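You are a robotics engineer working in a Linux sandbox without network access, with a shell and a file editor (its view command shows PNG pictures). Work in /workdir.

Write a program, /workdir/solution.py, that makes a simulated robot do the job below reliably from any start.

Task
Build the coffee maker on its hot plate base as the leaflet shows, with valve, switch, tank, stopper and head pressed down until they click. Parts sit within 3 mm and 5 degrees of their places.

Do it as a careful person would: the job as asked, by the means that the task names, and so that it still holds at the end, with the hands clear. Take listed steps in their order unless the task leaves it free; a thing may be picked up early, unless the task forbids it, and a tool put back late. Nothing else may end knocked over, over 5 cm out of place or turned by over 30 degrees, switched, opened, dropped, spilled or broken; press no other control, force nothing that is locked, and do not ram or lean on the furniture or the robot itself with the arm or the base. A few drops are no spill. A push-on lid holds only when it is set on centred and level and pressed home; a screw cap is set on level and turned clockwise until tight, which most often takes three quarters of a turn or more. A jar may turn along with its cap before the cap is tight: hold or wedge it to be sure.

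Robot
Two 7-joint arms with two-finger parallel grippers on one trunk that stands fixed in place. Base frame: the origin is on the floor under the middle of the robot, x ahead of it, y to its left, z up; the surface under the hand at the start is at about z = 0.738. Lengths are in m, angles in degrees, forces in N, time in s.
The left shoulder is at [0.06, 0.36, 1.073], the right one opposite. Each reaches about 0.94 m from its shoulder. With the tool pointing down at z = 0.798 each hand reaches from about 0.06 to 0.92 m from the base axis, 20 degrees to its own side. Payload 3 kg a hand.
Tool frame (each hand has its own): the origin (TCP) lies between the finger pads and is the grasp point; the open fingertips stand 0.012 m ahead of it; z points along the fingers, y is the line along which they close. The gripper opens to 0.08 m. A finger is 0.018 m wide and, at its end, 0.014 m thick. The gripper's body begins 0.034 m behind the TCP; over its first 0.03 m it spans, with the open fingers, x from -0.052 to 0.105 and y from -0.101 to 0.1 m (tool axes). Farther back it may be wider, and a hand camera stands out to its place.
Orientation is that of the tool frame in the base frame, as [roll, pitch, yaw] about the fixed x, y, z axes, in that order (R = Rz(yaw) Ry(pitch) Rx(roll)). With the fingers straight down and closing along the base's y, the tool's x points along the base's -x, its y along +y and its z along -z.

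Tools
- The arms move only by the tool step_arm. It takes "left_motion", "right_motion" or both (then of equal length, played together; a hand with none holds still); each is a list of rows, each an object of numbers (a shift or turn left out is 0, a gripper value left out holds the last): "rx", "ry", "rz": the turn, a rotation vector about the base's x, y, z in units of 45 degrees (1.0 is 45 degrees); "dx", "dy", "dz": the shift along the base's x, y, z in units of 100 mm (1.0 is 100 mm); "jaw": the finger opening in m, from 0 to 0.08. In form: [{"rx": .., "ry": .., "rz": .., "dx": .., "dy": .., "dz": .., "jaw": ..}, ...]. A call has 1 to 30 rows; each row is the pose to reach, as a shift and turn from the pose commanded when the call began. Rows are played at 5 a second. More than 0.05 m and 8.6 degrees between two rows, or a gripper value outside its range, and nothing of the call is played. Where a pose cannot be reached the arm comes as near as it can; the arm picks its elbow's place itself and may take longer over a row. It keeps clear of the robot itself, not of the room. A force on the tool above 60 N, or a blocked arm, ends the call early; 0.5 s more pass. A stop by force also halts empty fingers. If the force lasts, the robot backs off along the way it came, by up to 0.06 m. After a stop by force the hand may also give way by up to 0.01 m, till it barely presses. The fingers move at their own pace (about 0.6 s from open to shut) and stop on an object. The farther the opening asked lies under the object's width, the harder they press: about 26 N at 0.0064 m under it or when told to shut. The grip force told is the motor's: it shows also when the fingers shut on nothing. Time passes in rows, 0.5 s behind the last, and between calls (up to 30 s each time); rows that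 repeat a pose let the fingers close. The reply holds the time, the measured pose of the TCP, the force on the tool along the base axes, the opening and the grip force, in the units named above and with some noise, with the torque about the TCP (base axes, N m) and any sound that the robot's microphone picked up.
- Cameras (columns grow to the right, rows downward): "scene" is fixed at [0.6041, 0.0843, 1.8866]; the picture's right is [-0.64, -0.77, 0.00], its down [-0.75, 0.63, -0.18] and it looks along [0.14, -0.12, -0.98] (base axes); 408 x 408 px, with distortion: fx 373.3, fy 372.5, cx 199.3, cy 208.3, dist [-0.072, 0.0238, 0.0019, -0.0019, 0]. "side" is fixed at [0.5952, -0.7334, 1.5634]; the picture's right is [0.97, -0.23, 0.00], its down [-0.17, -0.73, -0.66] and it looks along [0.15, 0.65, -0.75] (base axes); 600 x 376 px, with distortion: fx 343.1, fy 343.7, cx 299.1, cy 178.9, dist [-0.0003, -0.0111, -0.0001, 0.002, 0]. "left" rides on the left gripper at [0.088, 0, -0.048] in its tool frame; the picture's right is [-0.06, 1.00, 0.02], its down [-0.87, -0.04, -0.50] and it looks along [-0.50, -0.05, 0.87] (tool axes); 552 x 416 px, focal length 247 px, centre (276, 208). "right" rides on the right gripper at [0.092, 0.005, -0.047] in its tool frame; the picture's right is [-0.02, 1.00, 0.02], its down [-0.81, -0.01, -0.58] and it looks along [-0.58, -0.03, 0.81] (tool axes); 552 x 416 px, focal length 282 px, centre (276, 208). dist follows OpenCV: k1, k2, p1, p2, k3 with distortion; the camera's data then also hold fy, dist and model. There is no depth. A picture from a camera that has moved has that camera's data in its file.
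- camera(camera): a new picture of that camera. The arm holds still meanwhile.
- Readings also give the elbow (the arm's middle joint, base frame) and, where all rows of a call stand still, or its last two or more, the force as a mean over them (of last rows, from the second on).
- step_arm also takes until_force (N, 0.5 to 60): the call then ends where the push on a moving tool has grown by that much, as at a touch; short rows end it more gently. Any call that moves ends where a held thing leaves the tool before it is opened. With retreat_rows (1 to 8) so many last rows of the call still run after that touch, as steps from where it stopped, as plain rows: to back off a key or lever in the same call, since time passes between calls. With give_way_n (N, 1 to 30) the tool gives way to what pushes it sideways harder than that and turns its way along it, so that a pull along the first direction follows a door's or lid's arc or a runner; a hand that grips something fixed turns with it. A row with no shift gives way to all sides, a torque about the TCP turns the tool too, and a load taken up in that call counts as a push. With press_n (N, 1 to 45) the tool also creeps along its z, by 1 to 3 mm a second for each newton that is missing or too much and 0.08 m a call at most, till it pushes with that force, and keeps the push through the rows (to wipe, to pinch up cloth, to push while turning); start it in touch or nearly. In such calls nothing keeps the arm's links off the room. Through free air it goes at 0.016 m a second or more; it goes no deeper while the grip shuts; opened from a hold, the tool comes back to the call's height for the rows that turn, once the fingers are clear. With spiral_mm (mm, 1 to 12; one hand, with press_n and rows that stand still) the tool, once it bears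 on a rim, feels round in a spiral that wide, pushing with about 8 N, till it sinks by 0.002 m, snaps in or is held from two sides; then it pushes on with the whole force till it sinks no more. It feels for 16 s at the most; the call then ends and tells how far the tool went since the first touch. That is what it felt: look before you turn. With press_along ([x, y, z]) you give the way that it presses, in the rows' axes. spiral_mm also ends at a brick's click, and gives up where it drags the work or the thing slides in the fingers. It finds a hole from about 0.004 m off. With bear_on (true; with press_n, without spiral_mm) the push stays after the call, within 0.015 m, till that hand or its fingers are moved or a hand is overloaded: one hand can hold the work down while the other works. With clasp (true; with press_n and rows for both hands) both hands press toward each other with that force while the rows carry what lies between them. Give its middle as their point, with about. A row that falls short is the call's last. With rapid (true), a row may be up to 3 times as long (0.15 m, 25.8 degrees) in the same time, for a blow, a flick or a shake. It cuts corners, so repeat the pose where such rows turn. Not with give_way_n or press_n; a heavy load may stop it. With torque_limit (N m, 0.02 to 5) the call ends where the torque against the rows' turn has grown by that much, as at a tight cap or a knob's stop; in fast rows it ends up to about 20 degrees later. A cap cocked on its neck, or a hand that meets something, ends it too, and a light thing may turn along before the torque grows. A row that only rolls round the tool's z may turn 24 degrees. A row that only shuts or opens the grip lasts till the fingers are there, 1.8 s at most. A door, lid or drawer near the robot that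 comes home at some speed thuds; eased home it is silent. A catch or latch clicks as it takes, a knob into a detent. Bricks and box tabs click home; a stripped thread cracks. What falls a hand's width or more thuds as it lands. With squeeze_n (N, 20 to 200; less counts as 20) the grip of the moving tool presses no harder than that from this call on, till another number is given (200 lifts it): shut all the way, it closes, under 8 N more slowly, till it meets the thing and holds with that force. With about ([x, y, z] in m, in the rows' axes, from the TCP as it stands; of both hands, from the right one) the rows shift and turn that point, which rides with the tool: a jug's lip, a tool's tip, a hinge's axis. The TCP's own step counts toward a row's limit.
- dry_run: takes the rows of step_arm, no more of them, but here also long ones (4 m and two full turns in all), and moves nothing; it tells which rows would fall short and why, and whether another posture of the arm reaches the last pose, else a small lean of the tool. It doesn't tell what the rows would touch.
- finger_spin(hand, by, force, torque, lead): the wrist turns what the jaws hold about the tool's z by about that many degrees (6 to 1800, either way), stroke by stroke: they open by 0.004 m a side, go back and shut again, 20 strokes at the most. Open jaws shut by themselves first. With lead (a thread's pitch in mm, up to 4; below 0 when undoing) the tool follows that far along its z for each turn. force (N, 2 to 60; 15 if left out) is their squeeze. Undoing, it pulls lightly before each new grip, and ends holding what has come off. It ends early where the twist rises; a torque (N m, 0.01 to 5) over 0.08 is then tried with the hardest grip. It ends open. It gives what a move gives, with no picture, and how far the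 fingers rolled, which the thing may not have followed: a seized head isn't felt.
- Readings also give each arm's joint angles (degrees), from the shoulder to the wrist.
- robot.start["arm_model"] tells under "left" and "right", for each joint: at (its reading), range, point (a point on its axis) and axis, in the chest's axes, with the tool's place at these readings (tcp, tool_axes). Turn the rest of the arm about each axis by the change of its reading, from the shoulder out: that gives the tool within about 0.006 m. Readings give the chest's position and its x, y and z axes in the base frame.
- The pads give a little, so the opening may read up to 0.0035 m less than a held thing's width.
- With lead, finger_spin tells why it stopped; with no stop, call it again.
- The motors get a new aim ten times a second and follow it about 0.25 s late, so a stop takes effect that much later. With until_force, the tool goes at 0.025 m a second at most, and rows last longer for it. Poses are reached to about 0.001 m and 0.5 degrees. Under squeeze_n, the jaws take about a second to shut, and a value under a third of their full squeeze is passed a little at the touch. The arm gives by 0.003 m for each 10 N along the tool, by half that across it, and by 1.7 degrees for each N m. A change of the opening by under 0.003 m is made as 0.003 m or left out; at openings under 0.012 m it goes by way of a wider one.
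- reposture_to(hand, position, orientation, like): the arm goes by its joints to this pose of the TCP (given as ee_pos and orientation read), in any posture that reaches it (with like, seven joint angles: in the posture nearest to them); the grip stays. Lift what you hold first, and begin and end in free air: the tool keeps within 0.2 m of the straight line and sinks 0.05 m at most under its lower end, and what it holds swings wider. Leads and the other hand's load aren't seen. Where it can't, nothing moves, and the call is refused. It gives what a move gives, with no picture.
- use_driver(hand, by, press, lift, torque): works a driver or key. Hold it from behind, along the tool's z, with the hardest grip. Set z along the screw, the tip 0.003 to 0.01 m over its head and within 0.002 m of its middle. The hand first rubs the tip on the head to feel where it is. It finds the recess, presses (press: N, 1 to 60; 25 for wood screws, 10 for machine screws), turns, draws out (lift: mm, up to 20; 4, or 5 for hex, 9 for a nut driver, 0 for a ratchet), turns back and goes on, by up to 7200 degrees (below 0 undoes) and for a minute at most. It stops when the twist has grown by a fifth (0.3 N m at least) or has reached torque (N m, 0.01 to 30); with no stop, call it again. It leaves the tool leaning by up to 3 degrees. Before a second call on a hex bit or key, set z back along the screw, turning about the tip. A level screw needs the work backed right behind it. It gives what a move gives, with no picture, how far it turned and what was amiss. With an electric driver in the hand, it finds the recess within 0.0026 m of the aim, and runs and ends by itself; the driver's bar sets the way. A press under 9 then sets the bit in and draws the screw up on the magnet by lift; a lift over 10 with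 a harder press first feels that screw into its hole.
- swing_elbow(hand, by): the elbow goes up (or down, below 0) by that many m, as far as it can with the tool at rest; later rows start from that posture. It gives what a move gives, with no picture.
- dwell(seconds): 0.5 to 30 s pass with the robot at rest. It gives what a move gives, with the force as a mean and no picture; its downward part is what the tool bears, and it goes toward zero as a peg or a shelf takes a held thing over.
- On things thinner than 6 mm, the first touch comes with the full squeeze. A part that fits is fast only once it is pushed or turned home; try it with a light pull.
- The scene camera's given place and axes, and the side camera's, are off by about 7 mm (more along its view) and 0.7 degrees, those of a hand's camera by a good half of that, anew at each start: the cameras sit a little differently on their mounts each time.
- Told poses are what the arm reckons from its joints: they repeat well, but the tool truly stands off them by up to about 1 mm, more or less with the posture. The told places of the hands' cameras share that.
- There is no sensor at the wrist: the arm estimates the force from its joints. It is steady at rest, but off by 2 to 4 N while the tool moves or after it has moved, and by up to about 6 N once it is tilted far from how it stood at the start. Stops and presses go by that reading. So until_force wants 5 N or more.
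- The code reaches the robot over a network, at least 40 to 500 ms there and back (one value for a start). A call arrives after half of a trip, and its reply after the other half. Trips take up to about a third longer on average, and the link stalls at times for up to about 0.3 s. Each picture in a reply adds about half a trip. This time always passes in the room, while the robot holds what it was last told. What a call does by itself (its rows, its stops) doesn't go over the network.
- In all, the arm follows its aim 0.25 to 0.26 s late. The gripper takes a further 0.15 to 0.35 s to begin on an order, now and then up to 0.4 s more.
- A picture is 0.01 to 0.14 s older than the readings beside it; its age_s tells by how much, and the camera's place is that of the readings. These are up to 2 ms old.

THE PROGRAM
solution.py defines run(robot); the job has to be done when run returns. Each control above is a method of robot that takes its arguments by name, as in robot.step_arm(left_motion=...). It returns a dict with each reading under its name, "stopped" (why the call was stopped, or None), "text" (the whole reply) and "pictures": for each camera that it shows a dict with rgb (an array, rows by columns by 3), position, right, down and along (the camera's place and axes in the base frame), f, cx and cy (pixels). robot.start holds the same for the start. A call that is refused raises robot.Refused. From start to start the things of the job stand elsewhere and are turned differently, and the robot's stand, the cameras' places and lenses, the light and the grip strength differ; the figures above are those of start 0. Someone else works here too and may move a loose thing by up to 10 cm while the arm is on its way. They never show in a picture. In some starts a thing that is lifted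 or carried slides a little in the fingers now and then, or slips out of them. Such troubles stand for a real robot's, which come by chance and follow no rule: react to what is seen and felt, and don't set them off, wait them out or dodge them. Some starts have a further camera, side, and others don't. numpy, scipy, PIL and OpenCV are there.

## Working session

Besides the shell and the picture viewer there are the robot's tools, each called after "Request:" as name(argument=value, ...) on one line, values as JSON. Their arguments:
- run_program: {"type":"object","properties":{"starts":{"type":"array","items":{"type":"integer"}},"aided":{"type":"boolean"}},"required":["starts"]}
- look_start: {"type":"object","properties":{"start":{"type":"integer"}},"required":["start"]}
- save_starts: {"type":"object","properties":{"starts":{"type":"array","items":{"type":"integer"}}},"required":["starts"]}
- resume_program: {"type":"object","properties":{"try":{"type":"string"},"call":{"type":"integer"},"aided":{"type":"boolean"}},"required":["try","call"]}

Start 0 reads:
time: 0.0
left_ee_pos: [0.4675, 0.2462, 1.082]
left_orientation: [180.0, 0.0, 179.9]
left_wrist_force: [0.0, 0.0, 0.0]
left_wrist_torque: [0.0, 0.0, 0.0]
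left_width: 0.0801
left_finger_force: 0.0
left_joint angles: [6.3, -22.4, 8.7, 140.2, 3.7, 62.1, 12.5]
left_elbow: [0.0139, 0.3531, 1.396]
right_ee_pos: [0.5598, -0.2504, 1.0911]
right_orientation: [180.0, 0.0, 180.0]
right_wrist_force: [0.0, 0.0, 0.0]
right_wrist_torque: [0.0, 0.0, 0.0]
right_width: 0.0801
right_finger_force: 0.2
right_joint angles: [7.3, -7.0, 4.9, 123.7, 0.7, 63.3, 11.9]
right_elbow: [0.1019, -0.3478, 1.3969]
chest position: [-0.0, -0.0, 1.0732]
chest axes: [[1.0, 0.0, 0.0], [0.0, 1.0, 0.0], [0.0, 0.0, 1.0]]
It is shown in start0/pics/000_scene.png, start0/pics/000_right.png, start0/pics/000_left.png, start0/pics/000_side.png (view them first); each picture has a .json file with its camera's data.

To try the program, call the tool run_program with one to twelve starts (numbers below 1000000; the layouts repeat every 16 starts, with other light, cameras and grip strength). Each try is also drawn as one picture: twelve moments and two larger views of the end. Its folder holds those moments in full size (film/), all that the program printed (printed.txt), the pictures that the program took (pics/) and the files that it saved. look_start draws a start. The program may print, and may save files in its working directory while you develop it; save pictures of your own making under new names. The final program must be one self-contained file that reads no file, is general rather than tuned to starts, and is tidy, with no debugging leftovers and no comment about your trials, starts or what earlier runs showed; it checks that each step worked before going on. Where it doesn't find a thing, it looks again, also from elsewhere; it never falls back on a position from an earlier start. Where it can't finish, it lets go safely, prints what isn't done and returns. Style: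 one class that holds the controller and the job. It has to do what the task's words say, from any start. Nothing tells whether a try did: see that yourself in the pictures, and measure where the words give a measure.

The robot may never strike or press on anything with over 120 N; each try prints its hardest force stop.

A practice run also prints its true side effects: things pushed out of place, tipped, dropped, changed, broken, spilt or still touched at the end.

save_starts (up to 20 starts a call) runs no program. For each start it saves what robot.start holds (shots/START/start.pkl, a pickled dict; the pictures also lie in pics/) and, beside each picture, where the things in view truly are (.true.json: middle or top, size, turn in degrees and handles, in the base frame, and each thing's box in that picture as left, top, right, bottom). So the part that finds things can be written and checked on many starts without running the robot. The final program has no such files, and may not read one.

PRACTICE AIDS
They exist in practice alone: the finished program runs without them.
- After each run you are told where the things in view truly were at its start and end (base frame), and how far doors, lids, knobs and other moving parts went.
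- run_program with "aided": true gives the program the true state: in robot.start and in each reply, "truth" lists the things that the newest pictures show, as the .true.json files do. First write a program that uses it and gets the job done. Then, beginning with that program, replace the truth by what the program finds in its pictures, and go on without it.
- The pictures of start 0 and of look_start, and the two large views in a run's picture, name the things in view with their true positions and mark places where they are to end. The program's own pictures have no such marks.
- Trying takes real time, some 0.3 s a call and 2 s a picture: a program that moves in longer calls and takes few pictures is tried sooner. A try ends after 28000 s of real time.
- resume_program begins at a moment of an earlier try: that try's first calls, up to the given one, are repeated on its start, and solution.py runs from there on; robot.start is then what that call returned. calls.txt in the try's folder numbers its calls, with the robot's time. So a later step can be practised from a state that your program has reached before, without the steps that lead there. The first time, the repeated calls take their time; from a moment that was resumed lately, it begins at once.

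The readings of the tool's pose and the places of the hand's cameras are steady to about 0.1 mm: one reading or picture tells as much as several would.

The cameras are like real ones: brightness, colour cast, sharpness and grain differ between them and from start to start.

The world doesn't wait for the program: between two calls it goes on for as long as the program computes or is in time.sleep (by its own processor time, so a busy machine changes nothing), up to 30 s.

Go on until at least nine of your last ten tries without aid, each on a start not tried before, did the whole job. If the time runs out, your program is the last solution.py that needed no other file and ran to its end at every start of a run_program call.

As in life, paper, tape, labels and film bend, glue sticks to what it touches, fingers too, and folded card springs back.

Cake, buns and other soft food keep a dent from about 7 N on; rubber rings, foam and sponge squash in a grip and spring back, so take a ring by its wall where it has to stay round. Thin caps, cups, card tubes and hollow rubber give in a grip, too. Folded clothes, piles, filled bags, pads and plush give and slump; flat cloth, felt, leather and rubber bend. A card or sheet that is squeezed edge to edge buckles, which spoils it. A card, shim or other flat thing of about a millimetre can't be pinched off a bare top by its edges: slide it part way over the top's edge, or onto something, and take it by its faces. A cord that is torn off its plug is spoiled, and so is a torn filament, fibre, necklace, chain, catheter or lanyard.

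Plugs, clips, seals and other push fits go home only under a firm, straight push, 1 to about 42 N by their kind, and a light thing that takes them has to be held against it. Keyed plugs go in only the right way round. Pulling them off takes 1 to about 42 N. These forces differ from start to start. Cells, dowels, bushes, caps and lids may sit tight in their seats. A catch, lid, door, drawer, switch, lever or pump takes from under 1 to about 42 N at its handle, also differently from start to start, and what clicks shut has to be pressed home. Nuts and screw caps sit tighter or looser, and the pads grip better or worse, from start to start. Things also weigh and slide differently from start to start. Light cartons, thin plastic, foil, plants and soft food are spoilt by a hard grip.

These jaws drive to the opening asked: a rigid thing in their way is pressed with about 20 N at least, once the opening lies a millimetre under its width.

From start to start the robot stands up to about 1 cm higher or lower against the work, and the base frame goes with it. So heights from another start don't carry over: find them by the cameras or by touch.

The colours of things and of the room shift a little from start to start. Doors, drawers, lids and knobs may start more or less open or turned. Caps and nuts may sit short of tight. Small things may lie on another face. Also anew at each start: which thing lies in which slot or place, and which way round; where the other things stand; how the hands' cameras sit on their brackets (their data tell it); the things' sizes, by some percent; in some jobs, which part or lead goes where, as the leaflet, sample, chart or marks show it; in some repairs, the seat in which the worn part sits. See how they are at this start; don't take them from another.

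```bash
cd /workdir; ls -laR . | head -60; cat start0/pics/*.json; nproc; free -g; python3 -c "import cv2, scipy, numpy; print(cv2.__version__, scipy.__version__, numpy.__version__)"
```

```text
.:
total 16
drwxr-xr-x  4 agent agent 4096 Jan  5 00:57 .
drwxr-xr-x 22 root  root  4096 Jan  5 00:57 ..
drwxr-xr-x  2 agent agent 4096 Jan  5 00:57 pics
drwxr-xr-x  3 agent agent 4096 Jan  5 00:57 start0

./pics:
total 8
drwxr-xr-x 2 agent agent 4096 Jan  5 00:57 .
drwxr-xr-x 4 agent agent 4096 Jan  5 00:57 ..

./start0:
total 12
drwxr-xr-x 3 agent agent 4096 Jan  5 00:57 .
drwxr-xr-x 4 agent agent 4096 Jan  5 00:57 ..
drwxr-xr-x 2 agent agent 4096 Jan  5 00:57 pics

./start0/pics:
total 1272
drwxr-xr-x 2 agent agent   4096 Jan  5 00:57 .
drwxr-xr-x 3 agent agent   4096 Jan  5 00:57 ..
-rw-r--r-- 1 agent agent    200 Jan  1  1970 000_left.json
-rw-r--r-- 1 agent agent 303530 Jan  1  1970 000_left.png
-rw-r--r-- 1 agent agent    199 Jan  1  1970 000_right.json
-rw-r--r-- 1 agent agent 334767 Jan  1  1970 000_right.png
-rw-r--r-- 1 agent agent    277 Jan  1  1970 000_scene.json
-rw-r--r-- 1 agent agent 294611 Jan  1  1970 000_scene.png
-rw-r--r-- 1 agent agent    278 Jan  1  1970 000_side.json
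-rw-r--r-- 1 agent agent 336922 Jan  1  1970 000_side.png
{"position": [0.3803, 0.2471, 1.1283], "right": [0.0562, 0.9982, -0.0221], "down": [0.8648, -0.0376, 0.5006], "along": [0.4989, -0.0473, -0.8654], "f": 247.0, "cx": 276.0, "cy": 208.0, "age_s": 0.021}{"position": [0.467, -0.246, 1.1388], "right": [0.0189, 0.9997, -0.0154], "down": [0.8104, -0.0063, 0.5859], "along": [0.5856, -0.0236, -0.8103], "f": 282.2, "cx": 276.0, "cy": 208.0, "age_s": 0.051}{"position": [0.6041, 0.0843, 1.8866], "right": [-0.6413, -0.7673, 0.0], "down": [-0.7543, 0.6304, -0.1831], "along": [0.1405, -0.1174, -0.9831], "f": 373.3, "cx": 199.3, "cy": 208.3, "fy": 372.5, "dist": [-0.072, 0.0238, 0.0019, -0.0019, 0], "model": "radial", "age_s": 0.049}{"position": [0.5952, -0.7334, 1.5634], "right": [0.9731, -0.2306, 0.0], "down": [-0.1726, -0.7282, -0.6633], "along": [0.1529, 0.6454, -0.7483], "f": 343.1, "cx": 299.1, "cy": 178.9, "fy": 343.7, "dist": [-0.0003, -0.0111, -0.0001, 0.002, 0], "model": "radial", "age_s": 0.046}2
               total        used        free      shared  buff/cache   available
Mem:               3           0           3           0           0           3
Swap:              0           0           0
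4.12.0 1.16.1 2.3.5
```

View /workdir/start0/pics/000_scene.png

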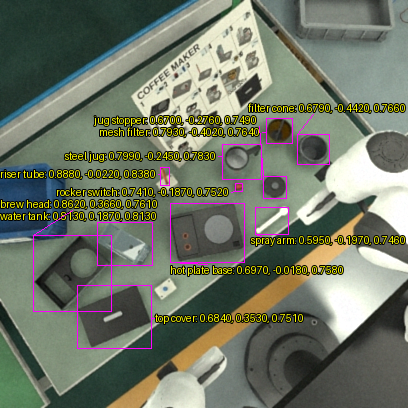

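View /workdir/start0/pics/000_right.png

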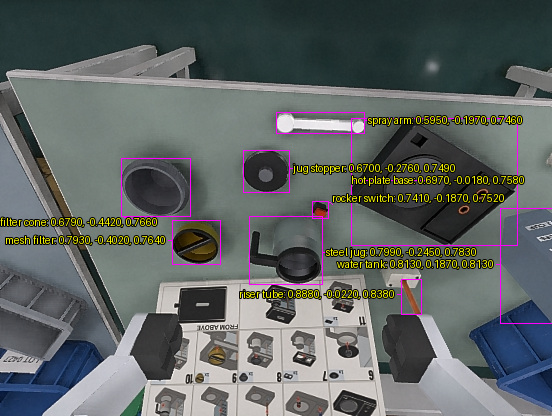

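View /workdir/start0/pics/000_left.png

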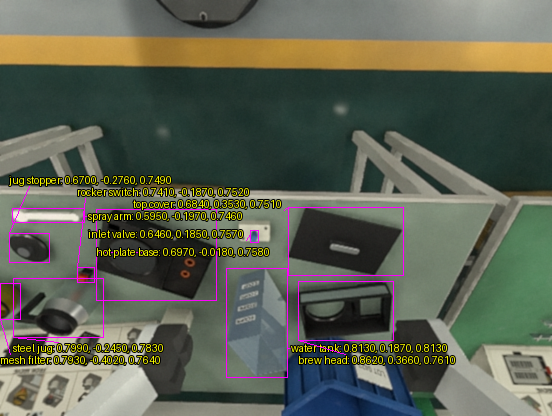

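View /workdir/start0/pics/000_side.png

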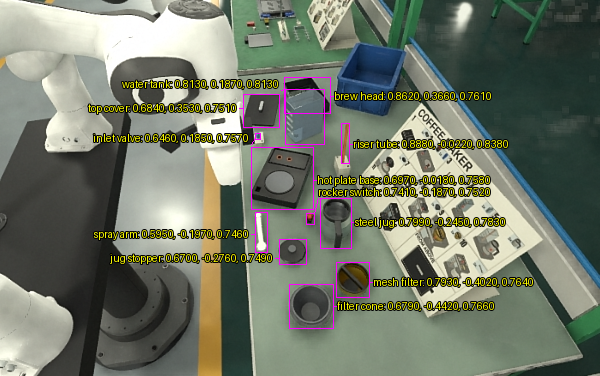

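Request:
save_starts(starts=[0,1,2,3,4,5,6,7,8,9,10,11,12,13,14,15])

```text
shots/0: start.pkl, pics/000_scene.true.json, pics/000_right.true.json, pics/000_left.true.json, pics/000_side.true.json
shots/1: start.pkl, pics/000_scene.true.json, pics/000_right.true.json, pics/000_left.true.json, pics/000_side.true.json
shots/2: start.pkl, pics/000_scene.true.json, pics/000_right.true.json, pics/000_left.true.json, pics/000_side.true.json
shots/3: start.pkl, pics/000_scene.true.json, pics/000_right.true.json, pics/000_left.true.json, pics/000_side.true.json
shots/4: start.pkl, pics/000_scene.true.json, pics/000_right.true.json, pics/000_left.true.json, pics/000_side.true.json
shots/5: start.pkl, pics/000_scene.true.json, pics/000_right.true.json, pics/000_left.true.json, pics/000_side.true.json
shots/6: start.pkl, pics/000_scene.true.json, pics/000_right.true.json, pics/000_left.true.json, pics/000_side.true.json
shots/7: start.pkl, pics/000_scene.true.json, pics/000_right.true.json, pics/000_left.true.json, pics/000_side.true.json
shots/8: start.pkl, pics/000_scene.true.json, pics/000_right.true.json, pics/000_left.true.json, pics/000_side.true.json
shots/9: start.pkl, pics/000_scene.true.json, pics/000_right.true.json, pics/000_left.true.json, pics/000_side.true.json
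shots/10: start.pkl, pics/000_scene.true.json, pics/000_right.true.json, pics/000_left.true.json, pics/000_side.true.json
shots/11: start.pkl, pics/000_scene.true.json, pics/000_right.true.json, pics/000_left.true.json, pics/000_side.true.json
shots/12: start.pkl, pics/000_scene.true.json, pics/000_right.true.json, pics/000_left.true.json, pics/000_side.true.json
shots/13: start.pkl, pics/000_scene.true.json, pics/000_right.true.json, pics/000_left.true.json, pics/000_side.true.json
shots/14: start.pkl, pics/000_scene.true.json, pics/000_right.true.json, pics/000_left.true.json, pics/000_side.true.json
shots/15: start.pkl, pics/000_scene.true.json, pics/000_right.true.json, pics/000_left.true.json, pics/000_side.true.json
```

```bash
cd /workdir; ls shots/0 shots/0/pics; cat shots/0/pics/000_side.true.json; echo; python3 -c "
import pickle
s=pickle.load(open('shots/0/start.pkl','rb'))
for k,v in s.items():
    if k!='pictures': print(k, repr(v))
for k,v in s['pictures'].items():
    print(k,{a:(b if a!='rgb' else b.shape) for a,b in v.items()})
"; pip list 2>/dev/null; which gcc g++ cc clang
```

```text
shots/0:
pics
start.pkl

shots/0/pics:
000_left.json
000_left.png
000_left.true.json
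000_right.json
000_right.png
000_right.true.json
000_scene.json
000_scene.png
000_scene.true.json
000_side.json
000_side.png
000_side.true.json
{"time_s": 0.0, "things": [{"name": "hot plate base", "centre": [0.697, -0.018, 0.758], "size": [0.203, 0.141, 0.038], "yaw": -119.0, "tilt": 0, "foot_top_z": [0.738, 0.777], "box": [251, 147, 313, 209]}, {"name": "riser tube", "centre": [0.888, -0.022, 0.838], "size": [0.009, 0.009, 0.194], "yaw": -94.0, "tilt": 0, "foot_top_z": [0.741, 0.935], "box": [341, 123, 349, 163]}, {"name": "steel jug", "centre": [0.799, -0.245, 0.783], "size": [0.123, 0.085, 0.089], "yaw": -102.0, "tilt": 0, "foot_top_z": [0.738, 0.828], "box": [320, 198, 351, 248]}, {"name": "filter cone", "centre": [0.679, -0.442, 0.766], "size": [0.1, 0.1, 0.054], "yaw": -107.0, "tilt": 0, "foot_top_z": [0.738, 0.793], "box": [289, 284, 333, 328]}, {"name": "mesh filter", "centre": [0.793, -0.402, 0.764], "size": [0.078, 0.078, 0.051], "yaw": -62.0, "tilt": 0, "foot_top_z": [0.738, 0.789], "box": [336, 262, 369, 297]}, {"name": "spray arm", "centre": [0.595, -0.197, 0.746], "size": [0.124, 0.026, 0.015], "yaw": -93.0, "tilt": 0, "foot_top_z": [0.738, 0.753], "box": [255, 212, 267, 252]}, {"name": "top cover", "centre": [0.684, 0.353, 0.751], "size": [0.191, 0.12, 0.025], "yaw": -107.0, "tilt": 0, "foot_top_z": [0.738, 0.764], "box": [243, 94, 279, 127]}, {"name": "inlet valve", "centre": [0.646, 0.185, 0.757], "size": [0.014, 0.014, 0.032], "yaw": -94.0, "tilt": 0, "foot_top_z": [0.741, 0.773], "box": [255, 133, 260, 139]}, {"name": "rocker switch", "centre": [0.741, -0.187, 0.752], "size": [0.023, 0.017, 0.027], "yaw": -115.0, "tilt": 0, "foot_top_z": [0.738, 0.766], "box": [306, 213, 314, 224]}, {"name": "water tank", "centre": [0.813, 0.187, 0.813], "size": [0.062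, 0.116, 0.15], "yaw": -71.0, "tilt": 0, "foot_top_z": [0.738, 0.889], "box": [285, 89, 324, 144]}, {"name": "jug stopper", "centre": [0.67, -0.276, 0.749], "size": [0.073, 0.073, 0.022], "yaw": -114.0, "tilt": 0, "foot_top_z": [0.738, 0.76], "box": [279, 239, 306, 264]}, {"name": "brew head", "centre": [0.862, 0.366, 0.761], "size": [0.191, 0.12, 0.045], "yaw": -83.0, "tilt": 0, "foot_top_z": [0.738, 0.783], "box": [284, 77, 330, 113]}]}
stopped None
text 'time: 0.0\nleft_ee_pos: [0.4675, 0.2462, 1.082]\nleft_orientation: [180.0, 0.0, 179.9]\nleft_wrist_force: [0.0, 0.0, 0.0]\nleft_wrist_torque: [0.0, 0.0, 0.0]\nleft_width: 0.0801\nleft_finger_force: 0.0\nleft_joint angles: [6.3, -22.4, 8.7, 140.2, 3.7, 62.1, 12.5]\nleft_elbow: [0.0139, 0.3531, 1.396]\nright_ee_pos: [0.5598, -0.2504, 1.0911]\nright_orientation: [180.0, 0.0, 180.0]\nright_wrist_force: [0.0, 0.0, 0.0]\nright_wrist_torque: [0.0, 0.0, 0.0]\nright_width: 0.0801\nright_finger_force: 0.2\nright_joint angles: [7.3, -7.0, 4.9, 123.7, 0.7, 63.3, 11.9]\nright_elbow: [0.1019, -0.3478, 1.3969]\nchest position: [-0.0, -0.0, 1.0732]\nchest axes: [[1.0, 0.0, 0.0], [0.0, 1.0, 0.0], [0.0, 0.0, 1.0]]'
time 0.0
left_ee_pos [0.4675, 0.2462, 1.082]
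left_orientation [180.0, 0.0, 179.9]
left_wrist_force [0.0, 0.0, 0.0]
left_wrist_torque [0.0, 0.0, 0.0]
left_width 0.0801
left_finger_force 0.0
left_joint angles [6.3, -22.4, 8.7, 140.2, 3.7, 62.1, 12.5]
left_elbow [0.0139, 0.3531, 1.396]
right_ee_pos [0.5598, -0.2504, 1.0911]
right_orientation [180.0, 0.0, 180.0]
right_wrist_force [0.0, 0.0, 0.0]
right_wrist_torque [0.0, 0.0, 0.0]
right_width 0.0801
right_finger_force 0.2
right_joint angles [7.3, -7.0, 4.9, 123.7, 0.7, 63.3, 11.9]
right_elbow [0.1019, -0.3478, 1.3969]
chest position [-0.0, -0.0, 1.0732]
chest axes [[1.0, 0.0, 0.0], [0.0, 1.0, 0.0], [0.0, 0.0, 1.0]]
arm_model {'left': {'at': [6.29, -22.38, 8.67, 140.15, 3.69, 62.06, 12.5], 'range': [[-164.0, 164.0], [-99.0, 99.0], [-164.0, 164.0], [6.0, 174.0], [-164.0, 164.0], [-33.0, 179.0], [-209.0, 119.0]], 'point': [[0.06, 0.36, 0.0], [0.06, 0.36, 0.0], [-0.0596, 0.3732, 0.2922], [0.014, 0.3526, 0.3233], [0.3816, 0.2652, 0.216], [0.3816, 0.2652, 0.216], [0.4675, 0.2461, 0.109]], 'axis': [[0.0, 0.0, -1.0], [0.1095, 0.994, 0.0], [0.3785, -0.0417, -0.9247], [0.2467, 0.9674, 0.0574], [-0.8622, 0.1921, 0.4687], [0.2178, 0.976, 0.0005], [0.0, -0.0005, 1.0]], 'slides': [False, False, False, False, False, False, False], 'tcp': [0.4675, 0.2461, 0.009], 'tool_axes': [[-1.0, 0.0013, 0.0], [0.0013, 1.0, 0.0005], [0.0, 0.0005, -1.0]]}, 'right': {'at': [7.29, -7.02, 4.91, 123.66, 0.68, 63.31, 11.88], 'range': [[-164.0, 164.0], [-99.0, 99.0], [-164.0, 164.0], [6.0, 174.0], [-164.0, 164.0], [-33.0, 179.0], [-209.0, 119.0]], 'point': [[0.06, -0.36, 0.0], [0.06, -0.36, 0.0], [0.0217, -0.3649, 0.3136], [0.1017, -0.3475, 0.3237], [0.4736, -0.2684, 0.2251], [0.4736, -0.2684, 0.2251], [0.5597, -0.2503, 0.1181]], 'axis': [[0.0, 0.0, 1.0], [-0.1268, 0.9919, 0.0], [-0.1212, -0.0155, 0.9925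], [-0.2107, 0.9775, -0.0105], [0.8746, 0.1837, -0.4488], [-0.2055, 0.9787, 0.0002], [0.0003, 0.0002, -1.0]], 'slides': [False, False, False, False, False, False, False], 'tcp': [0.5598, -0.2503, 0.0181], 'tool_axes': [[-1.0, 0.0004, -0.0003], [0.0004, 1.0, 0.0002], [0.0003, 0.0002, -1.0]]}}
scene {'position': array([0.6041, 0.0843, 1.8866]), 'right': array([-0.6413, -0.7673,  0.    ]), 'down': array([-0.7543,  0.6304, -0.1831]), 'along': array([ 0.1405, -0.1174, -0.9831]), 'f': 373.3, 'cx': 199.3, 'cy': 208.3, 'fy': 372.5, 'dist': array([-0.072 ,  0.0238,  0.0019, -0.0019,  0.    ]), 'model': 'radial', 'age_s': 0.049, 'rgb': (408, 408, 3)}
right {'position': array([ 0.467 , -0.246 ,  1.1388]), 'right': array([ 0.0189,  0.9997, -0.0154]), 'down': array([ 0.8104, -0.0063,  0.5859]), 'along': array([ 0.5856, -0.0236, -0.8103]), 'f': 282.2, 'cx': 276.0, 'cy': 208.0, 'age_s': 0.051, 'rgb': (416, 552, 3)}
left {'position': array([0.3803, 0.2471, 1.1283]), 'right': array([ 0.0562,  0.9982, -0.0221]), 'down': array([ 0.8648, -0.0376,  0.5006]), 'along': array([ 0.4989, -0.0473, -0.8654]), 'f': 247.0, 'cx': 276.0, 'cy': 208.0, 'age_s': 0.021, 'rgb': (416, 552, 3)}
side {'position': array([ 0.5952, -0.7334,  1.5634]), 'right': array([ 0.9731, -0.2306,  0.    ]), 'down': array([-0.1726, -0.7282, -0.6633]), 'along': array([ 0.1529,  0.6454, -0.7483]), 'f': 343.1, 'cx': 299.1, 'cy': 178.9, 'fy': 343.7, 'dist': array([-0.0003, -0.0111, -0.0001,  0.002 ,  0.    ]), 'model': 'radial', 'age_s': 0.046, 'rgb': (376, 600, 3)}which: no gcc in (/usr/local/sbin:/usr/local/bin:/usr/sbin:/usr/bin:/sbin:/bin)
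which: no g++ in (/usr/local/sbin:/usr/local/bin:/usr/sbin:/usr/bin:/sbin:/bin)
which: no cc in (/usr/local/sbin:/usr/local/bin:/usr/sbin:/usr/bin:/sbin:/bin)
which: no clang in (/usr/local/sbin:/usr/local/bin:/usr/sbin:/usr/bin:/sbin:/bin)
```

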